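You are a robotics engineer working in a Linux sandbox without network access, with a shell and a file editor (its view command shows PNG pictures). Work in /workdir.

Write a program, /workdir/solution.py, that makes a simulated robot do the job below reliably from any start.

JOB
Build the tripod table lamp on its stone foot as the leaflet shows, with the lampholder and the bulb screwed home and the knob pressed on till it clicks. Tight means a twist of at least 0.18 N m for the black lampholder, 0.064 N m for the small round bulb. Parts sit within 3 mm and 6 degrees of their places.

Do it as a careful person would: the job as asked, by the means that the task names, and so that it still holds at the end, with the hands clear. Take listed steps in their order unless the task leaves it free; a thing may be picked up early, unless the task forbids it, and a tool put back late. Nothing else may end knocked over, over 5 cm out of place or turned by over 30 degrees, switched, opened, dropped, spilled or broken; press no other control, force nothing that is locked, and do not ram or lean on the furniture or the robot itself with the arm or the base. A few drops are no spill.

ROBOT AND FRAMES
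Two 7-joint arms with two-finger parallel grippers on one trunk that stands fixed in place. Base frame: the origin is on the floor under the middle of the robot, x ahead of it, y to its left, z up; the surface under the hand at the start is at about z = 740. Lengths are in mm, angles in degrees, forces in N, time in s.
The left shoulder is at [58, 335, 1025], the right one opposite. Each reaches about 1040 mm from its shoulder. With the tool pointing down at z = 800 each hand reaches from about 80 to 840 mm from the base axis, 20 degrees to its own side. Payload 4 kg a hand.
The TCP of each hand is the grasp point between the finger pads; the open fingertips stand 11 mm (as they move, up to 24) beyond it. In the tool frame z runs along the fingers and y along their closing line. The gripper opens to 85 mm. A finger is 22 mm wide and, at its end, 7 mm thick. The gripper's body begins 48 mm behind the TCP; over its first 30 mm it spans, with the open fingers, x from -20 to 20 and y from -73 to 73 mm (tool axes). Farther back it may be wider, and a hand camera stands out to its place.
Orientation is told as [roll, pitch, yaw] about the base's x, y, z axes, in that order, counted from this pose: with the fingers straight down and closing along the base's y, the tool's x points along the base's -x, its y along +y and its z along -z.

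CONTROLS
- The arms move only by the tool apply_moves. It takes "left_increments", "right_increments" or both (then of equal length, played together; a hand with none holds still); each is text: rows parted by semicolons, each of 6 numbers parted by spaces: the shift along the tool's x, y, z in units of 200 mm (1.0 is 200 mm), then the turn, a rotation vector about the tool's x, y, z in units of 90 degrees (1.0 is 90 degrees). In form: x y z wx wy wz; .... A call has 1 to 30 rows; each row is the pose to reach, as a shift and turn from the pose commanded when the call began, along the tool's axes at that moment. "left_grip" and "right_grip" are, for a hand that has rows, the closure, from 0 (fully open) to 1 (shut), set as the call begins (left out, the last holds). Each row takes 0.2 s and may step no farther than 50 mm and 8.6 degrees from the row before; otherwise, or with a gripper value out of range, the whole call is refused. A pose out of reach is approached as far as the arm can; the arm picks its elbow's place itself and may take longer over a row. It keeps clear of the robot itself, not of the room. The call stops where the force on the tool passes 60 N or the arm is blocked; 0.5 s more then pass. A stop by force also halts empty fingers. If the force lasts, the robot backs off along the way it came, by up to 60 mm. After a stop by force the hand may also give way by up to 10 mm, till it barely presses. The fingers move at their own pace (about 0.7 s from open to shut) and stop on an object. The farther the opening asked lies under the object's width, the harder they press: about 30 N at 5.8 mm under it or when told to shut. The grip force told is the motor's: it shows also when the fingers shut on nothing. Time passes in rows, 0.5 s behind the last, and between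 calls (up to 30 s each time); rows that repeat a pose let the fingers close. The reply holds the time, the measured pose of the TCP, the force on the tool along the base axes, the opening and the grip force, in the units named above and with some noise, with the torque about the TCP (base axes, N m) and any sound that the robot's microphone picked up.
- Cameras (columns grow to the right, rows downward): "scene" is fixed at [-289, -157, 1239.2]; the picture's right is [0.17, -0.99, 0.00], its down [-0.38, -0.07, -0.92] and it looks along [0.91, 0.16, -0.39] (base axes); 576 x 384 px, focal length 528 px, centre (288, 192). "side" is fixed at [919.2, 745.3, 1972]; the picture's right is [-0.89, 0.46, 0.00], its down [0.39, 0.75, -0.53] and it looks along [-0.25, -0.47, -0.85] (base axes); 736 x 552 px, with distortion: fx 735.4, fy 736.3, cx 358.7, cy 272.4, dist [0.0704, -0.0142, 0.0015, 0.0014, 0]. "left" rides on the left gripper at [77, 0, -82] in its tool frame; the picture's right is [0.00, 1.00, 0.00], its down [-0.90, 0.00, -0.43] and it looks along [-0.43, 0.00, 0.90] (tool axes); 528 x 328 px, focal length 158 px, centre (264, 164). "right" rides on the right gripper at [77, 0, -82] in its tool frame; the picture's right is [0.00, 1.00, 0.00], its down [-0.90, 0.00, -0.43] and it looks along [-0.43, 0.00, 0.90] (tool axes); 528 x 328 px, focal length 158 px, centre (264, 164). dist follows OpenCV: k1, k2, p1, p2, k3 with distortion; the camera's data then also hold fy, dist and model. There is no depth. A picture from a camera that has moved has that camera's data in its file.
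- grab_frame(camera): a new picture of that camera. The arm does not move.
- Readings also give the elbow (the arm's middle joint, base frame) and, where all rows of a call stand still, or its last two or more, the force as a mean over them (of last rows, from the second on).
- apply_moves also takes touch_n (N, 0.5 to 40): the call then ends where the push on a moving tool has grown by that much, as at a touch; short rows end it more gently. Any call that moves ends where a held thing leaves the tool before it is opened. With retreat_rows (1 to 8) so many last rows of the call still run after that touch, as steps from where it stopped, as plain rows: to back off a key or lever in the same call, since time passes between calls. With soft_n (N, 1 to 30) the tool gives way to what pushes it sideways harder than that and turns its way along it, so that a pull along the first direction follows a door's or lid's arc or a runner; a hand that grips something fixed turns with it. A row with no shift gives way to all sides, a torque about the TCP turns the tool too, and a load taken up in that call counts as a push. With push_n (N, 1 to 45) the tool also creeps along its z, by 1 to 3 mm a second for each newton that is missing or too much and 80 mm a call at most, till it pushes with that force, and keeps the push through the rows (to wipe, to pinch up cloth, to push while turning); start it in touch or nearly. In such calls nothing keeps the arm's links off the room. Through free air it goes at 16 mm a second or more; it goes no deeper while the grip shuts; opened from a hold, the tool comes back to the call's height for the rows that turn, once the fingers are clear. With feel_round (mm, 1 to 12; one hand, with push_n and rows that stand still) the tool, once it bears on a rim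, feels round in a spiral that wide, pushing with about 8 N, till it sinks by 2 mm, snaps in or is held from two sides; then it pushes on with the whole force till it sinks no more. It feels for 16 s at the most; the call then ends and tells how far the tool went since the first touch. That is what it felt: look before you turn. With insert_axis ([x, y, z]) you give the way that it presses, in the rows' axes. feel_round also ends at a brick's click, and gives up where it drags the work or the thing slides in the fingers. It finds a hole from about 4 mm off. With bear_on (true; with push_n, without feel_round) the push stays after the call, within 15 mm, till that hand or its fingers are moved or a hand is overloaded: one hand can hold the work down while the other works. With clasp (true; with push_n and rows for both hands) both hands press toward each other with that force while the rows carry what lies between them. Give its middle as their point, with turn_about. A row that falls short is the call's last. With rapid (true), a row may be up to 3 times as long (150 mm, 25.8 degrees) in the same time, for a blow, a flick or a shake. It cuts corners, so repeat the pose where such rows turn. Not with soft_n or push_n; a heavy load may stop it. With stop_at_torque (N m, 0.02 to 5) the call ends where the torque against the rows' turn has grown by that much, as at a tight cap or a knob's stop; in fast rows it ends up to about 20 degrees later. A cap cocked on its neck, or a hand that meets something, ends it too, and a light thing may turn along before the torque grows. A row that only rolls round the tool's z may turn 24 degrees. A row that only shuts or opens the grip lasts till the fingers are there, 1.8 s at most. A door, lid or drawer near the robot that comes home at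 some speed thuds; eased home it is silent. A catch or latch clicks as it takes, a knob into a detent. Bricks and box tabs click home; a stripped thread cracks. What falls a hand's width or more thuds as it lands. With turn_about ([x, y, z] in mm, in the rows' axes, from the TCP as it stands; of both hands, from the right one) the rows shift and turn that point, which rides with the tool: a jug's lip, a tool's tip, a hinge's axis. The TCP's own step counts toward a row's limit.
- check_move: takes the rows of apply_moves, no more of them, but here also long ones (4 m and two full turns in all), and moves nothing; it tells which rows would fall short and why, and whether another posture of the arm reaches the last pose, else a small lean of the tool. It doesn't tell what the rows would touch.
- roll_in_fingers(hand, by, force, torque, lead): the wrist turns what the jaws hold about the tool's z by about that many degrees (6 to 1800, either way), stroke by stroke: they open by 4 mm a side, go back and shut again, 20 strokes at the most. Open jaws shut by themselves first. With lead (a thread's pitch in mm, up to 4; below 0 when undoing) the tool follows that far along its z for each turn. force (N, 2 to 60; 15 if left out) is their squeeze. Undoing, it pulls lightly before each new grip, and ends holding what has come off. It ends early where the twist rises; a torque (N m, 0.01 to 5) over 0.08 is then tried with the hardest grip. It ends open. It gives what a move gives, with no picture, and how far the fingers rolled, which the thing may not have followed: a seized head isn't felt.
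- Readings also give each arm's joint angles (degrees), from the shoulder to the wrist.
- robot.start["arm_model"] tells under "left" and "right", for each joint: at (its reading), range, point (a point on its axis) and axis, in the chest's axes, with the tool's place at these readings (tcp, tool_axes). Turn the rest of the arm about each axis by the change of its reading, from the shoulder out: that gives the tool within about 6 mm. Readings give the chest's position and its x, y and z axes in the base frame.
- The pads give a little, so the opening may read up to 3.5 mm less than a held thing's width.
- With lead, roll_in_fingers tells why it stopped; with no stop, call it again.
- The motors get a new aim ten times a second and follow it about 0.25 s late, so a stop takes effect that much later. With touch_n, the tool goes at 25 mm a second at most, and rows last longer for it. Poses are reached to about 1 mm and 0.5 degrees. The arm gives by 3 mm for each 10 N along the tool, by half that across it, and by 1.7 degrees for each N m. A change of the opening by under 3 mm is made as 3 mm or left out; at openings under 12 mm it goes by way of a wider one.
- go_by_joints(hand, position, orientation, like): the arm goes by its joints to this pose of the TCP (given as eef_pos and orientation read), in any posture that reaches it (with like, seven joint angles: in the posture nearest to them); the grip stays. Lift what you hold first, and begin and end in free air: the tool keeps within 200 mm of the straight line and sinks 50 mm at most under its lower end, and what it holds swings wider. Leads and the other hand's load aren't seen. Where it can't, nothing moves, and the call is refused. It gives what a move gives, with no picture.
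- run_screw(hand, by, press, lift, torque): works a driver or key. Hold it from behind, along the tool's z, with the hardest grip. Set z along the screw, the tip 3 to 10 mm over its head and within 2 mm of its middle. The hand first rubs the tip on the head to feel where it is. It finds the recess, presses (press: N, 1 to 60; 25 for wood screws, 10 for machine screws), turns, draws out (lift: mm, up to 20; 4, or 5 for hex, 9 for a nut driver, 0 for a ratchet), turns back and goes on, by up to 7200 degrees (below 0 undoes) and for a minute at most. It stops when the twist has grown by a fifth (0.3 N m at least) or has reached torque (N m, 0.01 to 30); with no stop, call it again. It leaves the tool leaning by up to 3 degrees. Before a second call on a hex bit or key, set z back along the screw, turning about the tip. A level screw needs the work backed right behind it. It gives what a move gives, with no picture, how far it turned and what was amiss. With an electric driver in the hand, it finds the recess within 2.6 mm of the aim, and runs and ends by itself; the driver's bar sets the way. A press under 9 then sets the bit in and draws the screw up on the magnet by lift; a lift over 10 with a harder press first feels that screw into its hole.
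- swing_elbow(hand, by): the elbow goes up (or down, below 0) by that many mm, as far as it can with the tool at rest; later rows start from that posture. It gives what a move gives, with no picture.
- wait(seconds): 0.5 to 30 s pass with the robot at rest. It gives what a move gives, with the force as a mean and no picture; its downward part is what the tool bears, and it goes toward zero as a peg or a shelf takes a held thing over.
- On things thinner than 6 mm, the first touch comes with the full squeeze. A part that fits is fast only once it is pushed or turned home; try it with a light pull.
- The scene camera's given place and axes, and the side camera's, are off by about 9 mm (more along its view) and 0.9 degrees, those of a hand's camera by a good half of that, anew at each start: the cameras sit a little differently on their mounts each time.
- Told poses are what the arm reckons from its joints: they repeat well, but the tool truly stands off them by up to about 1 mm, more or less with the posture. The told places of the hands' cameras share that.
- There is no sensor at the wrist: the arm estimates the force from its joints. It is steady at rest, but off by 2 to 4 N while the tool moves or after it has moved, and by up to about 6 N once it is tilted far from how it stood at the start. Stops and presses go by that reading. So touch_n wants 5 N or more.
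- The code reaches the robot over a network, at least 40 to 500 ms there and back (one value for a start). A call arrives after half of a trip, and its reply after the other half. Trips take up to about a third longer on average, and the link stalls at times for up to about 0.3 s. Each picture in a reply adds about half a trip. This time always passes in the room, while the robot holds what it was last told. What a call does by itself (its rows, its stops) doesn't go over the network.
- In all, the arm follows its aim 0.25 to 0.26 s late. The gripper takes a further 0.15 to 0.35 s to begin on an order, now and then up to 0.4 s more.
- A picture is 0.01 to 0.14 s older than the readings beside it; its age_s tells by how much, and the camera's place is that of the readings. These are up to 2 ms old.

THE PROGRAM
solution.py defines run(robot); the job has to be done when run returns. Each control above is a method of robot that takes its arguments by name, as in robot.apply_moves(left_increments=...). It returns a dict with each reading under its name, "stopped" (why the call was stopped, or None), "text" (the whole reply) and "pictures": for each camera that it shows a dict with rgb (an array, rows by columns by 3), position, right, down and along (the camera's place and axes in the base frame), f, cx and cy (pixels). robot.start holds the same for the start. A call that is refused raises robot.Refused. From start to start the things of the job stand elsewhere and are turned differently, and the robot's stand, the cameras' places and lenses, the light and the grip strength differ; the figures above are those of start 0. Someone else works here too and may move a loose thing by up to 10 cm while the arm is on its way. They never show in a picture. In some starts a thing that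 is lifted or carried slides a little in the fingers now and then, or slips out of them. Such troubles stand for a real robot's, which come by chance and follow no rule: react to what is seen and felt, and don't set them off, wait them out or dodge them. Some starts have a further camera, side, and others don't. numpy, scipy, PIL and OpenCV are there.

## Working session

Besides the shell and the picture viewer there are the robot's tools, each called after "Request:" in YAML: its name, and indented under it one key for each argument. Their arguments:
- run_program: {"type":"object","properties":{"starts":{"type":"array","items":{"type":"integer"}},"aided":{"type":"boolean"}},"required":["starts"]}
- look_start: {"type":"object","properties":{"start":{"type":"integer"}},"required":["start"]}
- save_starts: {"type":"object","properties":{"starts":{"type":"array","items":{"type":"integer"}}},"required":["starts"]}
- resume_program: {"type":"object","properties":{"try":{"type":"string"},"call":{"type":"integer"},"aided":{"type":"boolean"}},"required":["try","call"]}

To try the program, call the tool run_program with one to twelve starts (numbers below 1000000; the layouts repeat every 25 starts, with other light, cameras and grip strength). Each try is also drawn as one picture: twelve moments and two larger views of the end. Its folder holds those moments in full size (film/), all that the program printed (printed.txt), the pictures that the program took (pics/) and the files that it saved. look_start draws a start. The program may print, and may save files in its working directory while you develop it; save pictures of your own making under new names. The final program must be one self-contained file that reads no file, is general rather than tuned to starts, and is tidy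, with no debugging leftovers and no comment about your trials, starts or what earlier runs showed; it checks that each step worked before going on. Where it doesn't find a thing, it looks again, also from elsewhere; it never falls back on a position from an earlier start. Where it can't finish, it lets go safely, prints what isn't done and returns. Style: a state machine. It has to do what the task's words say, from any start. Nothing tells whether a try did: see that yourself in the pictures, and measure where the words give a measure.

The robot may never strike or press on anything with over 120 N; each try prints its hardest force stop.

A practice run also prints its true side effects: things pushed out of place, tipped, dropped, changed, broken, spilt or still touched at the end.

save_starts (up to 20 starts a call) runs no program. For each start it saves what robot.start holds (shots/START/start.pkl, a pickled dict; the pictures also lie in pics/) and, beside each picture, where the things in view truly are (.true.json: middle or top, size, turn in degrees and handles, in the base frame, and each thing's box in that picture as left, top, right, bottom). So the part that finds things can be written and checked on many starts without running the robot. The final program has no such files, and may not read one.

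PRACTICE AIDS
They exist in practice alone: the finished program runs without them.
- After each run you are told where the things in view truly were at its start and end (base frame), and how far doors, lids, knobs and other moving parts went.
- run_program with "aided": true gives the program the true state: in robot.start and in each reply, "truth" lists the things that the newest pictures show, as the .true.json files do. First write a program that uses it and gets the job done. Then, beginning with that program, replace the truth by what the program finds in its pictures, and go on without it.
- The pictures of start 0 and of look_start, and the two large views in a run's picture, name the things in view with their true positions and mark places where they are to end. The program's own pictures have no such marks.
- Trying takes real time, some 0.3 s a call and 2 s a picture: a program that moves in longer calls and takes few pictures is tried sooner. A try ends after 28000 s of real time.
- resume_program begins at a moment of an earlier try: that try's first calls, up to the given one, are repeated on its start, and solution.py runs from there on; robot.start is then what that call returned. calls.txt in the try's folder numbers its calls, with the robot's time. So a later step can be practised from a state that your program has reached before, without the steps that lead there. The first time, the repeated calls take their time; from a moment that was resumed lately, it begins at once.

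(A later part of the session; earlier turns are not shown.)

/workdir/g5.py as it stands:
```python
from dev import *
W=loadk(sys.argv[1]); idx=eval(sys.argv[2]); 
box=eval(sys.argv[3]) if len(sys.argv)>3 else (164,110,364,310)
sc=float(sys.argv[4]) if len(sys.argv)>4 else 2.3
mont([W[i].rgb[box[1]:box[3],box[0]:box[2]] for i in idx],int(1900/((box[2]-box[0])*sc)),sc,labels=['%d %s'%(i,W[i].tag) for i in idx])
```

View /workdir/tmp/m.png

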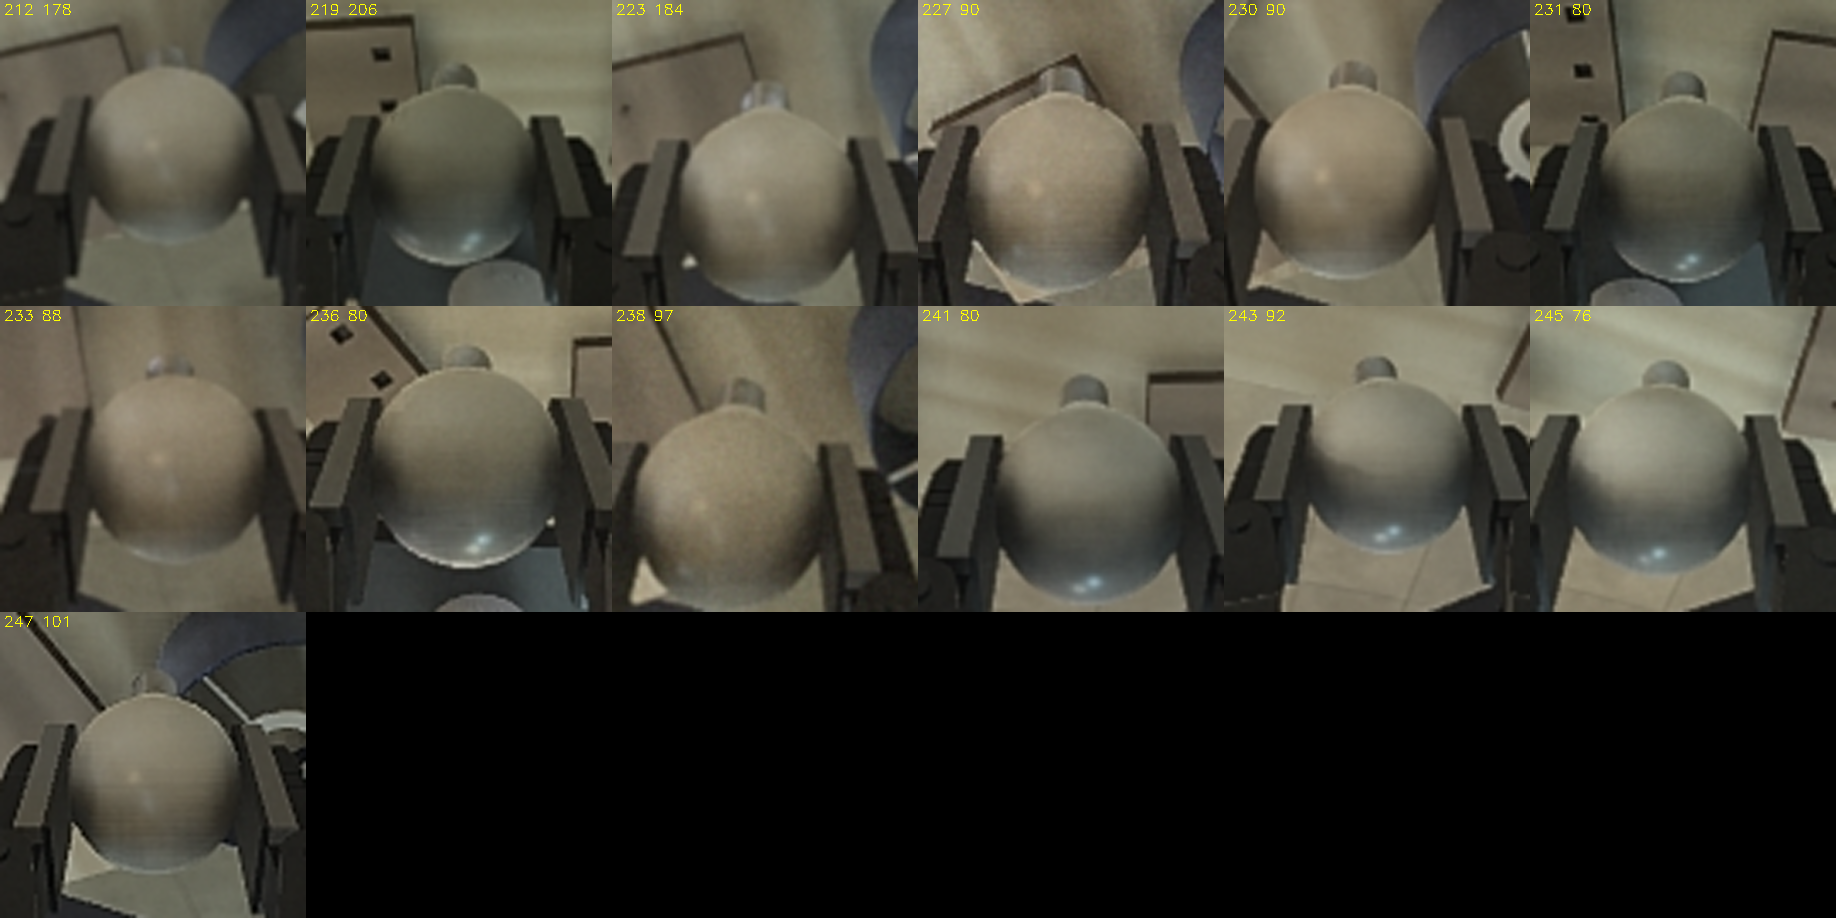

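```bash
cd /workdir && for r in runs/040_* runs/037_*; do echo $r $(grep -c "try bulb" $r/log.txt) $(grep -c "try holder" $r/log.txt) $(grep -c "try tube" $r/log.txt) $(grep -c "try cover" $r/log.txt) $(grep -c "try leg" $r/log.txt); done; grep -n "^[0-9]* " runs/040_start243/trace.txt | head -3; grep -n "grasp bulb" runs/040_start243/trace.txt | head; python3 g5.py runs/040_start243 "[90,91]" "(164,60,364,260)" 4.5
```

```text
runs/040_start227 1 1 2 1 9
runs/040_start230 1 1 2 1 4
runs/040_start231 1 1 1 1 3
runs/040_start233 1 1 1 1 8
runs/040_start236 1 1 1 1 3
runs/040_start238 1 1 2 3 7
runs/040_start241 1 1 1 2 8
runs/040_start243 40 1 5 1 3
runs/040_start245 1 1 1 1 7
runs/040_start247 1 1 1 1 7
runs/037_start212 1 1 0 1 8
runs/037_start215 0 0 0 0 1
runs/037_start219 1 1 2 1 6
runs/037_start223 1 1 2 1 8
1:1 apply_moves {'left_increments': '7 rows -> [   0.      0.   -104.6     0.      0.    -16.47]'}
2:      => t2.0 p[491.7, 230.6, 1140.2] o[0.0, 0.1, 16.4] F[0.8, -1.3, -1.8] T[0.15, 0.17, -0.04] op85.1 J[-12  22 -41  66  14  96 139]
3:2 go_by_joints {'hand': 'left', 'position': [335.0657121652119, 664.5874105411606, 1140.0], 'orientation': [0.0, 0.0, -130.0], 'like': [-50, 20, 0, 80, 0, 80, 0]}
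```

View /workdir/tmp/m.png

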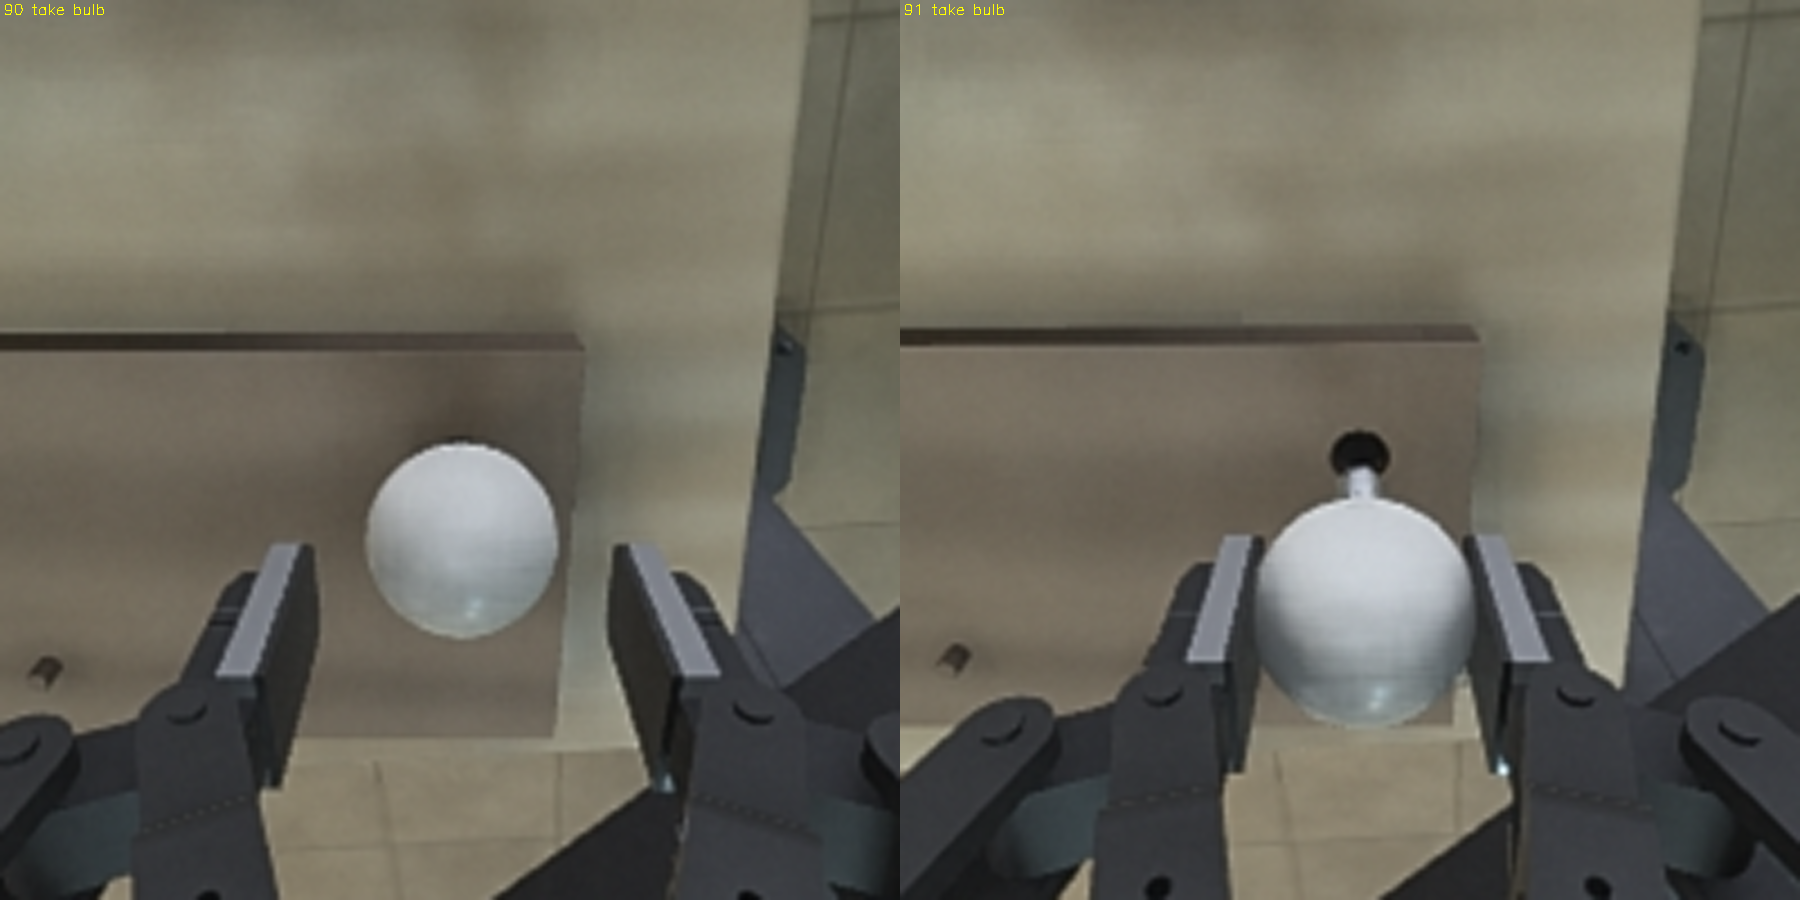

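```bash
cd /workdir && cat src/c_vision.py
```

```text
# ---------------------------------------------------------------- seeing

def band(values, low, high, soft):
    return np.clip(np.minimum(values - low, high - values) / soft + 0.5, 0, 1)


# Each colour is a range of lightness, redness and yellowness: logarithms, counted from the table's wood.
COLOURS = {
    "table": ((-0.55, 0.4), (-0.04, 0.04), (-0.08, 0.12)),
    "stone": ((-0.5, 0.3), (-0.14, -0.02), (-0.27, -0.09)),
    "wood": ((-0.85, -0.24), (0.005, 0.11), (-0.07, 0.11)),
    "oak": ((-0.9, 0.25), (0.04, 0.2), (0.09, 0.42)),
    "tan": ((-0.9, 0.4), (0.045, 0.3), (0.06, 0.6)),
    "brass": ((-1.2, 1.0), (-0.1, 0.3), (0.24, 2.0)),
    "navy": ((-3.0, -0.35), (-0.4, 0.0), (-2.0, -0.21)),
    "white": ((-0.08, 1.0), (-0.13, 0.02), (-0.3, -0.07)),
    "opal": ((-1.0, 1.0), (-0.13, 0.0), (-0.28, -0.07)),
    "black": ((-4.0, -0.35), (-0.2, 0.01), (-0.4, -0.08)),
    "cream": ((-0.22, 0.6), (-0.08, 0.04), (-0.13, 0.1)),
    "walnut": ((-1.3, -0.1), (0.11, 0.5), (0.03, 0.33)),
}


class Thing:
    """A thing of the job and where it was last seen."""

    def __init__(self, name, frame, shape=None, members=()):
        self.name, self.frame, self.members = name, frame, {name, *members}
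        self.kind = name.split()[0]
        self.shape = shape or SHAPES[self.kind]

    def at(self, frame):
        return Thing(self.name, frame, self.shape, self.members)

    @property
    def cloud(self):
        return self.frame.out(self.shape.cloud)


class Mount:
    """How a hand's camera truly sits on its tool, and how far its focal length is off."""

    def __init__(self):
        self.offset = np.zeros(7)
        self.known = self.fitted = False

    @property
    def frame(self):
        return CAMERA_MOUNT * Frame(self.offset[:3], turn(self.offset[3:6]))


# Points on a thing's edges: their normals in the picture, how far along these an edge was found, and how strong it is.
Edges = collections.namedtuple("Edges", "points normals shift strength weight step")


class View:
    """A picture of a hand's camera, with the tool's pose and what it held at that time."""

    def __init__(self, picture, mount, tool, opening, load=None):
        self.mount, self.tool, self.opening, self.loads = mount, tool, opening, [load] if load else []
        self.focal, self.centre = picture["f"], np.array([picture["cx"], picture["cy"]]) - 0.5
        self.image = cv2.GaussianBlur(np.asarray(picture["rgb"], np.float32), (0, 0), 0.6)
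        self.size = np.array(self.image.shape[1::-1])
        self.maps = {}
        self.tones = self.relative_tones()

    def relative_tones(self):
        logs = np.log(self.image + 4)
        tones = np.dstack([logs.mean(axis=2), logs[..., 0] - logs[..., 1], logs[..., :2].mean(axis=2) - logs[..., 2]])
        upper = tones[:self.size[1] * 3 // 5].reshape(-1, 3)
        lit = upper[upper[:, 0] > np.percentile(upper[:, 0], 35)]
        wooden = lit[lit[:, 2] > np.percentile(lit[:, 2], 90) - 0.12]
        return tones - np.median(wooden, axis=0) + (0.05, 0, 0)

    @property
    def camera(self):
        return self.tool * self.mount.frame

    def project(self, points):
        """Pixels and depths of points in the base frame."""
        local = self.camera.into(points)
        depth = local[..., 2]
        return local[..., :2] / np.maximum(depth, 3)[..., None] * (self.focal + self.mount.offset[6]) + self.centre, depth

    def inside(self, pixels, depth, border=3):
        return np.all((pixels > border) & (pixels < self.size - 1 - border), axis=-1) & (depth > 25)

    def rgb_at(self, pixels):
        return cv2.remap(self.image, pixels.astype(np.float32), None, cv2.INTER_CUBIC, borderMode=cv2.BORDER_REPLICATE)

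    def colour(self, name):
        """How much of this colour there is at each pixel; an edge counts as a colour too."""
        if name == "edge" and name not in self.maps:
            steps = np.sqrt(sum(np.sum(slope ** 2, axis=2) for slope in np.gradient(self.image, axis=(0, 1))))
            self.maps[name] = cv2.GaussianBlur(np.clip((steps - 4) / 8, 0, 1), (0, 0), 0.8)
        if name not in self.maps:
            light, red, yellow = np.moveaxis(self.tones, -1, 0)
            glare = 0.7 * np.clip(light - 0.05, 0, 0.5) * (name == "brass")
            self.maps[name] = np.prod([band(tone, *limits, soft) for tone, limits, soft in
                                       zip((light, red, yellow + glare), COLOURS[name], (0.2, 0.04, 0.06))], axis=0)
        return self.maps[name]

    def clear(self):
        """Where the picture is not covered by the hand or its load."""
        if "clear" not in self.maps:
            mask = np.ones(self.image.shape[:2], np.uint8)
            bodies = [self.tool.out(solid.corners) for solid in finger_solids(self.opening) + HAND_BODY[:1]]
            for corners in bodies + [load.frame.out(solid.corners) for load in self.loads for solid in load.shape.solids]:
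                pixels = self.project(corners)[0].clip(-3000, 3000)
                cv2.fillConvexPoly(mask, cv2.convexHull(pixels.astype(np.int32)), 0)
            self.maps["clear"] = cv2.erode(mask, np.ones((3, 3), np.uint8), iterations=2 if self.mount.known else 7)
        return self.maps["clear"]

    def blank(self, thing):
        """Takes no more notice of the colours where this thing is, but for a top that a part could lie on."""
        for solid in thing.shape.solids[thing.name in ("foot", *TRAYS):]:
            pixels, depth = self.project(thing.frame.out(solid.skin(25)))
            if np.any(depth > 25):
                hull = cv2.convexHull(np.round(pixels[depth > 25]).astype(np.int32))
                cv2.fillConvexPoly(self.clear(), hull, 0)
                cv2.polylines(self.clear(), [hull], True, 0, 2)

    def sample(self, name, points):
        """The share of a colour at these points, and whether they are in view."""
        pixels, depth = self.project(points)
        u, v = np.moveaxis(np.round(pixels.clip(0, self.size - 1)).astype(int), -1, 0)
        return self.colour(name)[v, u], self.inside(pixels, depth) & (self.clear()[v, u] > 0)

    def hidden(self, points, others):
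        eye = self.camera.p
        hidden = np.zeros(len(points), bool)
        for solid in finger_solids(self.opening) + HAND_BODY[:1]:
            hidden |= solid.hides(self.tool.into(points), self.tool.into(eye), 1.5 if self.mount.known else 5)
        for other in others:
            local, local_eye = other.frame.into(points), other.frame.into(eye)
            rays = unit(local - local_eye)
            for solid in other.shape.solids:
                near = np.linalg.norm(np.cross(rays, solid.middle - local_eye), axis=1) < solid.extent + 2
                if near.any():
                    hidden[near] |= solid.hides(local[near], local_eye, 1.0) & (solid.distance(local[near]) > 1.2)
        return hidden

    def edges(self, thing, reach, others=()):
        """Looks for a thing's edges near where they should be."""
        frame = thing.frame
        points, tangents, outward, steps, weights = thing.shape.outline(frame.into(self.camera.p))
        points, tangents, outward = frame.out(points), tangents @ frame.R.T, outward @ frame.R.T
        pixels, depth = self.project(points)
        along = self.project(points + tangents * 0.5)[0] - pixels
        keep = self.inside(pixels, depth) & (np.linalg.norm(along, axis=1) > 0.1 * self.focal / np.maximum(depth, 1))
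        if thing.name != "pads":
            keep &= ~self.hidden(points, [thing] + [other for other in [*others, *self.loads] if other.name not in thing.members])
        if not keep.any():
            return Edges(points[keep], pixels[keep], depth[keep], depth[keep], weights[keep], steps[keep])
        points, pixels, along, outward, steps = points[keep], pixels[keep], unit(along[keep]), outward[keep], steps[keep]
        normals = along[:, ::-1] * (1, -1)
        normals *= np.where(np.sum((self.project(points + outward * 0.5)[0] - pixels) * normals, axis=1) < 0, -1, 1)[:, None]
        offsets = np.arange(-reach - 1, reach + 1.01, 0.25)
        profile = 0
        for slide in (-0.7, 0, 0.7):
            profile = profile + self.rgb_at(pixels[:, None] + normals[:, None] * offsets[:, None] + along[:, None] * slide) / 3
        change, offsets = profile[:, :-4] - profile[:, 4:], offsets[2:-2]
        size = np.linalg.norm(change, axis=2)
        agree = np.einsum("nkc,nc->nk", change, steps) / (size + 1e-6)
        size = size * np.where(steps.any(axis=1)[:, None], np.clip(0.3 + 2 * agree, 0.15, 1), 1)
        peaks = (size[:, 1:-1] >= size[:, 2:]) & (size[:, 1:-1] > size[:, :-2])
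        merit = peaks * size[:, 1:-1] ** 0.7 * np.exp(-0.5 * (offsets[1:-1] / reach) ** 2)
        rows, best = np.arange(len(points)), merit.argmax(axis=1) + 1
        before, peak, after = size[rows, best - 1], size[rows, best], size[rows, best + 1]
        shift = offsets[best] + 0.125 * (before - after) / np.minimum(before - 2 * peak + after, -1e-6)
        found = merit.max(axis=1) > 0
        return Edges(points, normals, np.where(found, shift, 0), np.where(found, peak, 0), weights[keep], steps)

    def pulls(self, points, normals):
        """How far each edge moves along its normal in the picture for a shift of its point, and for the focal length."""
        camera = self.camera
        local = camera.into(points)
        across = np.sum(local[:, :2] * normals, axis=1) / local[:, 2]
        return (np.column_stack([normals, -across]) * (self.focal / local[:, 2:])) @ camera.R.T, across


ON_TABLE = (30, 30, 0, 0, 0, 30)
MOUNT_SPREAD = np.array([3.5, 3.5, 7, 0.5, 0.5, 0.5, 0.8])
EDGE_NOISE = 0.45


def fit(views, freedom, reaches, others=(), axes=EYE, mounts=(), pivot=None):
    """Moves things until their edges lie on those in the pictures.

    freedom maps each thing to the spread of its shift along, and turn about, the given axes.
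    The mounts that are named are adjusted too, and then the finger pads count as well.
    """
    things, mounts = list(freedom), list(mounts)
    spread = np.concatenate([np.array(freedom[t], float) for t in things] + [MOUNT_SPREAD for _ in mounts]
                            + [np.full(3, 0.35 if mounts else 0.0) for _ in views])
    state = np.zeros(len(spread))
    first_mount, first_view = 6 * len(things), 6 * len(things) + 7 * len(mounts)
    for k, mount in enumerate(mounts):
        state[first_mount + 7 * k:first_mount + 7 * k + 7] = mount.offset
    centres = [t.frame.p.copy() if pivot is None else t.frame.out(pivot) for t in things]
    free = spread > 0
    for reach in reaches:
        blocks, misses, weights = [], [], []
        for v, view in enumerate(views):
            pads = [Thing("pads", view.tool, pads_shape(view.opening))] if view.mount in mounts and view.opening > 40 else []
            for k, thing in enumerate(things + pads):
                points, normals, shift, strength, trust, _ = view.edges(thing, reach, others)
                pull, across = view.pulls(points, normals)
                block = np.zeros((len(points), len(spread)))
                if k < len(things):
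                    block[:, 6 * k:6 * k + 6] = np.hstack([pull @ axes, np.radians(np.cross(points - centres[k], pull)) @ axes])
                    block[:, first_view + 3 * v:first_view + 3 * v + 3] = -pull
                    shift = shift + pull @ state[first_view + 3 * v:first_view + 3 * v + 3]
                if view.mount in mounts:
                    camera, m = view.camera, first_mount + 7 * mounts.index(view.mount)
                    swing = np.radians(np.cross(points - camera.p, pull))
                    block[:, m:m + 7] = np.column_stack([-pull @ camera.R, -swing @ camera.R, across])
                blocks.append(block)
                misses.append(shift)
                weights.append(trust * np.clip((strength - 2) / 14, 0, 1) / EDGE_NOISE ** 2)
        if not blocks:
            return
        block, miss, weight = np.vstack(blocks)[:, free], np.concatenate(misses), np.concatenate(weights)
        move, prior = np.zeros(free.sum()), 1 / spread[free] ** 2
        for _ in range(6):
            robust = weight / (1 + ((miss - block @ move) / max(0.35, reach / 4)) ** 2)
            move = np.linalg.solve(block.T @ (block * robust[:, None]) + np.diag(prior), block.T @ (robust * miss) - prior * state[free])
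        step = np.zeros(len(spread))
        step[free] = move
        state += step
        for k, thing in enumerate(things):
            shift, spin = axes @ step[6 * k:6 * k + 3], turn(axes @ step[6 * k + 3:6 * k + 6])
            thing.frame = Frame(centres[k] + shift + spin @ (thing.frame.p - centres[k]), spin @ thing.frame.R)
            centres[k] = centres[k] + shift
        for k, mount in enumerate(mounts):
            mount.offset = state[first_mount + 7 * k:first_mount + 7 * k + 7].copy()


def seat_camera(views):
    """A first fit of one camera's mount: to the fingers, which alone stay the same in all its pictures."""
    view = copy.copy(views[0])
    view.image = np.percentile([v.image for v in views], 60, axis=0).astype(np.float32)
    tries = []
    for along in (0, -9, 9):
        view.mount.offset = np.r_[0, 0, along, np.zeros(4)]
        fit([view], {}, (12, 8, 5, 3, 2), mounts=[view.mount])
        tries.append((support([view], Thing("pads", view.tool, pads_shape(view.opening)))[0], view.mount.offset))
    view.mount.offset = max(tries, key=lambda entry: entry[0])[1]
    view.mount.known = True


def support(views, thing, others=(), slack=1.0):
    """The share of a thing's edges that the pictures show where they should be, and how many were in view."""
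    hits = []
    for view in views:
        edges = view.edges(thing, slack + 0.5, others)
        hits.append((np.abs(edges.shift) < slack) * np.clip((edges.strength - 4) / 5, 0, 1))
    hits = np.concatenate(hits)
    return (float(hits.mean()) if len(hits) else 0.0), len(hits)


SLIDES = grid(np.arange(-6, 6.1, 0.5), np.arange(-8, 12.1), np.arange(-10, 10.1))
NO_SLIDES = grid(*[np.linspace(-0.4, 0.4, 5)] * 3)
SLIDE_SPREAD = np.array([2.5, 4.0, 4.0])


def swung(points, angles):
    """The points turned about y by each of these angles."""
    c, s, (x, y, z) = np.cos(np.radians(angles)), np.sin(np.radians(angles)), np.moveaxis(points, -1, 0)
    return np.stack(np.broadcast_arrays(x * c + z * s, y, z * c - x * s), axis=-1)


class Imprint:
    """The edges of a held part just as the hand's own camera first saw them, to tell later how it has slid.

    A slide is a shift along the tool's x and z, and a turn about its closing line.
    """

    def __init__(self, view, load):
        self.shape = WHOLE[load.kind]
        edges = view.edges(Thing(load.name, load.frame, self.shape), 2.0)
        pull, sure = view.pulls(edges.points, edges.normals)[0], np.clip((edges.strength - 4) / 6, 0, 1)
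        self.points = load.frame.into(edges.points + pull * (sure * edges.shift / np.sum(pull ** 2, axis=1))[:, None])
        self.normals, self.yellow = edges.normals, edges.step @ YELLOW > 0.9
        self.weights = np.where(self.yellow, 4.0, 0.4 + 0.6 * sure)

    def scores(self, view, hold, slides, touch):
        shifts, angles = np.insert(slides[:, None, :2], 1, 0, axis=2), slides[:, 2:]
        pixels = view.project(view.tool.out(swung(hold.out(self.points), angles) + shifts))[0]
        rgb = np.array([view.rgb_at(pixels + self.normals * k) for k in (-1.5, -0.5, 0.5, 1.5)])
        inner, edge, outer = np.linalg.norm(np.diff(rgb, axis=0), axis=-1)
        centred = np.exp(-0.8 * ((outer - inner) / (edge + 3)) ** 2) * np.clip(2 * edge / (inner + outer + 1e-3), 0, 1) ** 2
        evidence = centred * edge / (edge + 8)
        eyes = hold.into(swung(view.mount.frame.p - shifts, -angles))[:, 0]
        for k in np.flatnonzero(self.yellow):
            yellowness = np.log((rgb[::3, :, k, :2].mean(axis=-1) + 15) / (rgb[::3, :, k, 2] + 15))
            evidence[:, k] *= np.clip((yellowness[0] - yellowness[1] - 0.02) / 0.06, 0, 1)
            evidence[:, k] *= ~self.shape.solids[-1].hides(eyes, self.points[k], 1.0)
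        scores = 40 * evidence @ self.weights / self.weights.sum() - 0.5 * np.sum((slides / SLIDE_SPREAD) ** 2, axis=1)
        if touch:
            misses = touch[0].out(swung(hold.p, angles) + shifts)[:, 0, 2] - touch[1]
            scores -= np.minimum(0.5 * (misses / 1.2) ** 2, 4.5)
        return scores

    def slide(self, view, hold, touch=None):
        """The likeliest slide from this hold, and by how much it beats none. A touch is a tool pose and the part's height in it."""
        best = np.zeros(3)
        for steps in (SLIDES, *(grid(*[np.linspace(-size, size, 9)] * 3) for size in (1.1, 0.4))):
            scores = self.scores(view, hold, best + steps, touch)
            best = best + steps[scores.argmax()]
        return Frame((best[0], 0, best[1]), turn((0, best[2], 0))), scores.max() - self.scores(view, hold, NO_SLIDES, touch).max()


def slide_from_aside(view, tool, opening, load):
    """How a load has slid in another hand's fingers, by a picture from its side: (the share of its edges seen, the slide)."""
    hand = Thing("hand", tool, Shape(0, 0))
    hand.shape.solids = hand_solids(opening + 4)
    hold, found = tool.inverse() * load.frame, []
    for z, angle in itertools.product((-3, 3, 9), range(-15, 16, 3)):
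        thing = Thing(load.name, tool * Frame(UP * z, turn((0, angle, 0))) * hold, WHOLE[load.kind])
        fit([view], {thing: (4, 0, 4, 0, 4, 0)}, (3, 2, 1.5), [hand], tool.R, pivot=hold.inverse().p)
        slide = tool.inverse() * thing.frame * hold.inverse()
        found.append((support([view], thing, [hand], 0.7)[0], slide))
    return max(found, key=lambda entry: entry[0] - 0.003 * norm(entry[1].p))


def likeness(views, shape, places, axes=EYE, patches=None):
    """How well the colours in the pictures agree with the shape standing at each of these places, with these axes or each its own."""
    score, scale = np.zeros(len(places)), 0.0
    for colour, points, weight in patches or shape.patches:
        at = places[:, None] + points @ np.swapaxes(axes, -1, -2)
        total, count = np.zeros(len(places)), np.zeros(len(places))
        for view in views:
            share, seen = view.sample(colour, at)
            trust = seen * np.minimum(1.0, 400 / np.linalg.norm(places - view.camera.p, axis=1))[:, None] ** 3
            total += (share * trust).sum(axis=1)
            count += trust.sum(axis=1)
        score += weight * total / (count + 0.12 * len(points))
        scale += max(weight, 0)
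    return score / scale


def scan(views, shape, places, turns, count=3):
    """The likeliest frames of a shape among these places and turns, by colour."""
    rough_patches = [(colour, points[::max(1, len(points) // 4)], weight) for colour, points, weight in shape.patches[:2]]
    found = []
    for axes in turns:
        rough = likeness(views, shape, places, axes, rough_patches)
        likely = places[np.argsort(-rough)[:300 + 3000 // len(turns)]]
        scores = likeness(views, shape, likely, axes)
        found += [(scores[i], likely[i], axes) for i in np.argsort(-scores)[:200]]
    best = []
    for _, place, axes in sorted(found, key=lambda entry: -entry[0]):
        if all(norm(place - other.p) > 0.5 * max(shape.radius, 15) for other in best):
            best.append(Frame(place, axes))
            if len(best) == count:
                break
    return best


def tumbled(views, thing, middle):
    """A thing's frame, shifted and tipped about its middle to where the colours agree best: by ever narrower random tries."""
    random, mean, spread = np.random.default_rng(0), np.array([0, 0, 5.0, 0, 0, 0]), np.diag([7.0, 7, 7, 14, 14, 8]) ** 2
    for _ in range(9):
        tries = np.vstack([mean, random.multivariate_normal(mean, spread, 500)])
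        axes = Rotation.from_rotvec(tries[:, 3:], degrees=True).as_matrix() @ thing.frame.R
        places = thing.frame.out(middle) + tries[:, :3] - axes @ middle
        order = np.argsort(-likeness(views, thing.shape, places, axes))
        mean, spread = tries[order[:40]].mean(axis=0), 0.8 * np.cov(tries[order[:40]].T) + 0.3 * spread
    return Frame(places[order[0]], axes[order[0]])


def yaws(angles):
    return [turn((0, 0, angle)) for angle in angles]


def lightness(views, points):
    """The mean lightness that the pictures show at these points."""
    total, count = 0.0, 1e-6
    for view in views:
        pixels, depth = view.project(points)
        u, v = np.moveaxis(np.round(pixels.clip(0, view.size - 1)).astype(int), -1, 0)
        trust = view.inside(pixels, depth) * view.clear()[v, u] / np.maximum(depth, 100) ** 2 * 1e5
        total, count = total + view.tones[v, u, 0] * trust, count + trust
    return total / count


# The three marks that tell how a round thing is turned: their radii, their height, and whether they are light or dark.
MARKS = {"foot": ((48, 51, 54), FOOT_TOP, -1), "shade": (range(38, 70, 5), 91.5, 1)}


def turn_by_marks(views, thing, radii, z, sign):
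    """Turns a thing so that its three marks lie where the pictures are lightest (sign 1) or darkest (sign -1)."""
    angles = np.arange(-60, 60, 1.5)
    marks = np.array([[heading(angle + mark) * r + UP * z for mark in SOCKET_ANGLES for r in radii] for angle in angles])
    thing.frame = spun(thing.frame, angles[np.argmax(sign * lightness(views, thing.frame.out(marks)).mean(axis=1))])


def turn_by_shaft(views, foot):
    """Turns the foot by thirds till its shaft is where the pictures show one; tells whether that was plain to see."""
    frames = [spun(foot.frame, angle) for angle in (0, 120, 240)]
    strengths = [np.concatenate([view.edges(Thing("shaft", frame), 1.5, [foot]).strength for view in views]) for frame in frames]
    marks = np.array([np.median(strength) if len(strength) else 0.0 for strength in strengths])
    foot.frame = frames[marks.argmax()]
    log("shaft", marks)  #dbg
    return marks.max() > 1.8 * np.median(marks) + 1


def area(centre, half, spacing, z):
    steps = np.arange(-(half // spacing), half // spacing + 1) * spacing
    x, y = np.meshgrid(centre[0] + steps, centre[1] + steps)
    return np.column_stack([x.ravel(), y.ravel(), np.full(x.size, float(z))])
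```

```bash
cd /workdir && cat dev.py hooks.py | head -170; grep -n "bulb" src/b_shapes.py; grep -n "def grid" -A4 src/*.py
```

```text
import pickle,glob,time,sys,os,json
src=''.join(open(f).read() for f in sorted(glob.glob('/workdir/src/*.py')))
exec(compile(src,'all','exec'))
from mont import mont
from truth import truth,start
np.set_printoptions(precision=2,suppress=True,linewidth=160)
def toolof(r,h): return Frame(r[h+'_eef_pos'],Rotation.from_euler('xyz',r[h+'_orientation'],degrees=True).as_matrix()@np.diag([-1.,1,-1]))
def camtool(p):
    u,_,vt=np.linalg.svd(np.array([p['right'],p['down'],p['along']]).T)
    return Frame(p['position'],u@vt)*CAMERA_MOUNT.inverse()
def load(run,M=None,usecam=False):
    M=M or {'left':Mount(),'right':Mount()}; W=[]
    for s in pickle.load(open(run+'/shots.pkl','rb')):
        h=s['cam']
        if 'last' in s: v=View(s['pic'],M[h],camtool(s['pic']) if usecam else toolof(s['last'],h),s['last'][h+'_opening'])
        else: v=View(s['pic'],M[h],camtool(s['pic']),s['opening'])
        v.rgb=s['pic']['rgb']; v.side=h; W.append(v)
    return W,M
def overlay(v,things,sc=3,box=None,others=(),around=None,half=70):
    im=cv2.resize(np.clip(v.image,0,255).astype(np.uint8),None,fx=sc,fy=sc,interpolation=cv2.INTER_CUBIC)
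    for t in things:
        P,n,s,g,_,_=v.edges(t,1.5,others)
        for u,a,b in zip((v.project(P)[0]+.5)*sc-.5,s,g):
            cv2.circle(im,(int(round(u[0])),int(round(u[1]))),1,(0,255,0) if abs(a)<1 and b>6 else (255,0,255),-1)
    if around is not None:
        u=np.clip(v.project(np.array(around,float))[0],half,v.size-half).astype(int); box=(u[0]-half,u[1]-half,u[0]+half,u[1]+half)
    if box: im=im[box[1]*sc:box[3]*sc,box[0]*sc:box[2]*sc]
    return im
def cal0():
    offs,things=pickle.load(open('/workdir/tmp/cal0.pkl','rb'))
    W,M=load('/workdir/runs/005_start0')
    for h in M: M[h].offset=offs[h]; M[h].known=True
    return W,M,[Thing(n,Frame(p,R)) for n,p,R in things]
def rect(v,frame,xs,zs,res=0.2):
    x,z=np.meshgrid(np.arange(xs[0],xs[1],res),np.arange(zs[1],zs[0],-res))
    P=frame.out(np.stack([x,0*x,z],-1)); u,d=v.project(P); u=u.astype(np.float32)
    return cv2.remap(v.rgb,u[...,0],u[...,1],cv2.INTER_CUBIC)
def loadk(run):
    W=[]
    for s in pickle.load(open(run+'/shots.pkl','rb')):
        h=s['cam']; m=Mount(); m.offset=s['mount']; m.known=s['known']
        v=View(s['pic'],m,toolof(s['last'],h),s['last'][h+'_opening']); v.rgb=s['pic']['rgb']; v.side=h; v.tag=s['tag']; v.last=s['last']; W.append(v)
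    return W
exec(open('/workdir/hooks.py').read())
def log(*a): print(*[('%.2f'%x if isinstance(x,float) else x) for x in a])
def keep(*a): pass
def residuals(pairs,others,reach=1.5,label=''):
    """pairs: (view, thing). Per edge primitive: offset outward (horizontal) and up, in mm."""
    sh=pairs[0][1].shape
    for k,e in enumerate(sh.edges):
        A=[];b=[];w=[];P=[]
        for v,t in pairs:
            s1=copy.copy(sh); s1.edges=[e]; t1=Thing(t.name,t.frame,s1)
            pts,n,shift,g,_,_=v.edges(t1,reach,[o for o in others if o.name!=t.name]+[t])
            if not len(pts): continue
            allp,_,out,_,_=s1.outline(t.frame.into(v.camera.p)); loc=t.frame.into(pts)
            o=out[np.linalg.norm(loc[:,None]-allp[None],axis=2).argmin(1)]*[1,1,0]; o=unit(o)@t.frame.R.T
            pull,_=v.pulls(pts,n); A.append(np.c_[(pull*o).sum(1),pull@t.frame.R[:,2]]); b.append(shift); w.append(np.clip((g-4)/12,0,1)); P.append(loc)
        if not A: continue
        A=np.vstack(A);b=np.concatenate(b);w=np.concatenate(w);P=np.vstack(P); x=np.zeros(2)
        for _ in range(8):
            r=w/(1+((b-A@x)/.3)**2); H=A.T@(A*r[:,None])+np.eye(2)*.05; x=np.linalg.solve(H,A.T@(r*b))
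        print('%s %2d n=%4d w=%.2f at r=%.1f z=%.1f  d_out=%.2f d_z=%.2f +-%s mad=%.2f'%(label,k,len(b),w.mean(),np.hypot(P[:,0],P[:,1]).mean(),P[:,2].mean(),x[0],x[1],np.sqrt(np.diag(np.linalg.inv(H)))*.3,np.median(abs(b-A@x)[w>.3]) if (w>.3).any() else -1))
import pickle,time,builtins,os,sys,traceback
np.set_printoptions(precision=2,suppress=True,linewidth=170)
SHOTS=[]; T0=time.time(); TAG=['']
def log(*a):
    builtins.print('[%d|%d]'%(time.time()-T0,len(SHOTS)),*[('%.2f'%x if isinstance(x,float) else x) for x in a],file=open('log.txt','a'))
def keep(hand,picture):
    SHOTS.append(dict(tag=TAG[0],cam=hand.side,pic=picture,last={k:v for k,v in hand.reply.items() if k not in('pictures','text','truth')},mount=hand.mount.offset.copy(),load=hand.load and (hand.load.name,hand.hold.p,hand.hold.R),known=hand.mount.known))
def dump():
    pickle.dump(SHOTS,open('shots.pkl','wb'))
def note(hand,what=''):
    r=hand.reply; snd=[l for l in r['text'].splitlines() if 'sound' in l.lower() or 'heard' in l.lower()]
    log(what,hand.side,'p',hand.tool.p,'d',hand.tool.p-hand.aim.p,'F',hand.force,'op',hand.opening,'g',hand.read('gripper_force'),'stop',r['stopped'],snd,'J',np.round(hand.read('joint angles')).astype(int),'ease %.0f tw %.0f'%(hand.ease(hand.aim),hand.twist(hand.aim)))
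class Traced:
    def __init__(s,robot): s.robot=robot; s.start=robot.start; s.Refused=robot.Refused; s.n=0; s.truth=None
    def __getattr__(s,name):
        f=getattr(s.robot,name)
        def call(**k):
            r=f(**k); s.n+=1
            if name=='grab_frame':
                txt='#%d'%len(SHOTS); T=r.get('truth'); s.truth=T.get('things',T) if isinstance(T,dict) else T
            else:
                h=k.get('hand') or ('left' if 'left_increments' in k else 'right' if 'right_increments' in k else None)
                a={x:(('%d rows -> '%(y.count(';')+1))+str(np.array([float(q) for q in y.split(';')[-1].split()])*[200,200,200,90,90,90]) if x.endswith('increments') else y) for x,y in k.items()}
                extra=[l for l in r['text'].splitlines() if not l.startswith(('left_','right_','chest','t: ','left joints allow','right joints allow'))]
                txt='%s'%a
                if h and h+'_eef_pos' in r: txt+='\n      => t%s p%s o%s F%s T%s op%s J%s'%(r['t'],r[h+'_eef_pos'],r[h+'_orientation'],r[h+'_wrist_force'],r[h+'_torque'],r[h+'_opening'],np.round(r[h+'_joint angles']).astype(int))
                if extra: txt+='\n      !! '+' | '.join(extra)
            builtins.print(s.n,name,txt,file=open('trace.txt','a'))
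            return r
        return call

def start_no():
    try: return int(os.getcwd().split('start')[-1])
    except Exception: return 0

def fr(f): return None if f is None else (f.p,f.R)
def unfr(f): return None if f is None else Frame(*f)
def checkpoint(J,state):
    B=J.fitter; name=state.__name__
    if name not in('site','choose','insert','fasten','recover','take_stock'): return
    P=J.plan
    d=dict(n=B.robot.n,state=name,things={k:fr(t.frame) for k,t in B.scene.things.items()},riders={k:(b,fr(f)) for k,(b,f) in B.scene.riders.items()},top=B.scene.unseen_top,ground=B.scene.ground and B.scene.ground.corners,
       hands=[dict(aim=(h.aim.p,h.aim.azimuth,h.aim.tilt),mount=(h.mount.offset,h.mount.known,h.mount.fitted),load=h.load and h.load.name,hold=fr(h.hold),slid=h.slid,imprint=h.load and h.imprint and {k:v for k,v in h.imprint.__dict__.items() if k!='shape'},held_at=h.held_at) for h in B.hands],busy=[h.side for h in B.busy],
       plan=P and (P.worth,P.hand.side,fr(P.grip),P.width,P.wide,P.spin,P.base,[fr(f) for f in P.path]),whole=[k for k,t in B.scene.things.items() if t.shape is WHOLE.get(t.kind)],last_seen={k:fr(f) for k,f in B.scene.last_seen.items()},fallen=B.fallen,trouble=J.trouble and (type(J.trouble).__name__,str(J.trouble),getattr(J.trouble,'name',None)),
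       plain={k:v for k,v in J.__dict__.items() if isinstance(v,(bool,int,float,str,list,set))})
    fn='ck_%03d_%s_%s.pkl'%(B.robot.n,name,(J.to_do or [''])[0].replace(' ',''))
    pickle.dump(d,open(fn,'wb'))
    if name in('choose','recover'): dump()
def restore(J,d):
    B=J.fitter; B.scene.unseen_top=d['top']; B.scene.ground=None if d.get('ground') is None else Solid(d['ground'])
    for k,f in d['things'].items(): B.scene.place(k,unfr(f),WHOLE[k.split()[0]] if k in d.get('whole',()) else None)
    B.scene.riders={k:(b,unfr(f)) for k,(b,f) in d['riders'].items()}
    for h,s in zip(B.hands,d['hands']):
        h.aim=Pose(*s['aim']); h.mount.offset,h.mount.known,h.mount.fitted=s['mount']; h.load=s['load'] and Thing(s['load'],Frame()); h.hold=unfr(s['hold']); h.slid=s.get('slid',False); h.held_at=s['held_at']
        if s.get('imprint'): h.imprint=Imprint.__new__(Imprint); h.imprint.__dict__.update(s['imprint']); h.imprint.shape=WHOLE[h.load.kind]
    B.busy=[h for h in B.hands if h.side in d['busy']]; B.robot.n=d['n']; J.__dict__.update(d['plain']); B.fallen=d.get('fallen',set()); B.scene.last_seen={k:unfr(f) for k,f in d.get('last_seen',{}).items()}
    if d['plan'] and len(d['plan'])==5: w,side,g,sp,path=d['plan']; p=PARTS[J.name]; d['plan']=(w,side,g,p.width,p.wide,sp,'foot',path)
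    if d['plan']: w,side,g,wd,wi,sp,base,path=d['plan']; J.plan=Plan(w,next(h for h in B.hands if h.side==side),unfr(g),wd,wi,sp,base,[unfr(f) for f in path])
    if d['trouble']: c,m,n=d['trouble']; J.trouble=Moved(n) if c=='Moved' else globals().get(c,Trouble)(m)
    for h in B.hands: h.rest()
    return getattr(J,d['state'])
LOOKS=[]
NAMES={'knob':'knob','collar':'collar','bead':'bead','sleeve':'neck sleeve','cup':'cup','holder':'lampholder','cover':'cover','bulb':'bulb','tube':'tube','shade':'lampshade','leg':'lamp leg'}
def witness(B,name,views,frame):
    kind=name.split()[0]; m=frame.out(WHOLE[kind].middle); sc=B.scene
    T=[t for t in getattr(B.robot,'truth',None) or [] if NAMES[kind] in t['name']]
    t=min(T,key=lambda t:norm(t['centre']-m),default=None)
    if t: log('   true',np.array(t['centre']),'tilt',t['tilt'],'yaw',t['yaw'],'err',m-t['centre'])
    LOOKS.append(dict(name=name,shots=(len(SHOTS)-len(views),len(SHOTS)),true=t,frame=fr(frame),things={k:fr(x.frame) for k,x in sc.things.items()},riders={k:(b,fr(x)) for k,(b,x) in sc.riders.items()},last=fr(sc.last_seen[name])))
    pickle.dump(LOOKS,open('looks.pkl','wb'))
def describe(J):
    P=J.plan
    if P.base!='foot':
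        pick=levelled(spun(J.scene[J.name].frame,P.spin)*P.grip).tilt if J.name in J.scene.things else None
        log('retrieve',J.name,'to',P.base,P.path[0].p,'lean %.0f'%P.path[0].lean,'pick',pick,'put',levelled(P.path[0]*P.grip).tilt,'width',P.width,'worth',P.worth)
def run(robot):
    J=Job(Traced(robot))
    if CK:
        first=restore(J,CK); J.survey=first
    try: J.run()
    except Exception: log(traceback.format_exc())
    log('END',J.to_do); dump()
208:BOARD_SLOTS = {"bulb": Frame((60, 32, 6)), "holder": Frame((0, 32, BOARD_TOP)), "cover": Frame((-60, 32, BOARD_TOP)),
295:    shapes["bulb"] = Shape(20, 67).ball(20, 47, BRIGHT, 1.0, (36, 70)).patch("white", circle(11, 50, 10))
296:    shapes["bulb"].patch("white", circle(31, 47, 12), -0.7).solid(drum(7, 0, 18), 4)
298:        shapes["bulb"].solid(Solid(np.vstack([circle(radius, z, 14) for radius, z in profile])), 4)
307:    more["bulb"], more["leg"] = Shape(0, 0).rim(6.2, 1.5, faces=-1).wall(6.3, 1, 16), Shape(0, 0)
309:        more["bulb"].wall(radius, z - 0.7, z + 0.7, BRIGHT)
325:    ends = {"bulb": WHOLE["bulb"], "shade": WHOLE["shade"], "leg": Shape(0, 0)}
346:    elif any(rotvec) or kind == "bulb":
365:    ("cover", "cream", LYING), ("tube", "opal", LYING), ("shade", "white"), ("bulb", "opal", (0, 74, 0)),
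src/b_shapes.py:16:def grid(xs, ys, zs):
src/b_shapes.py-17-    return np.array(list(itertools.product(xs, ys, zs)), float)
src/b_shapes.py-18-
src/b_shapes.py-19-
src/b_shapes.py-20-def between(a, b, count, margin=0.12):
```

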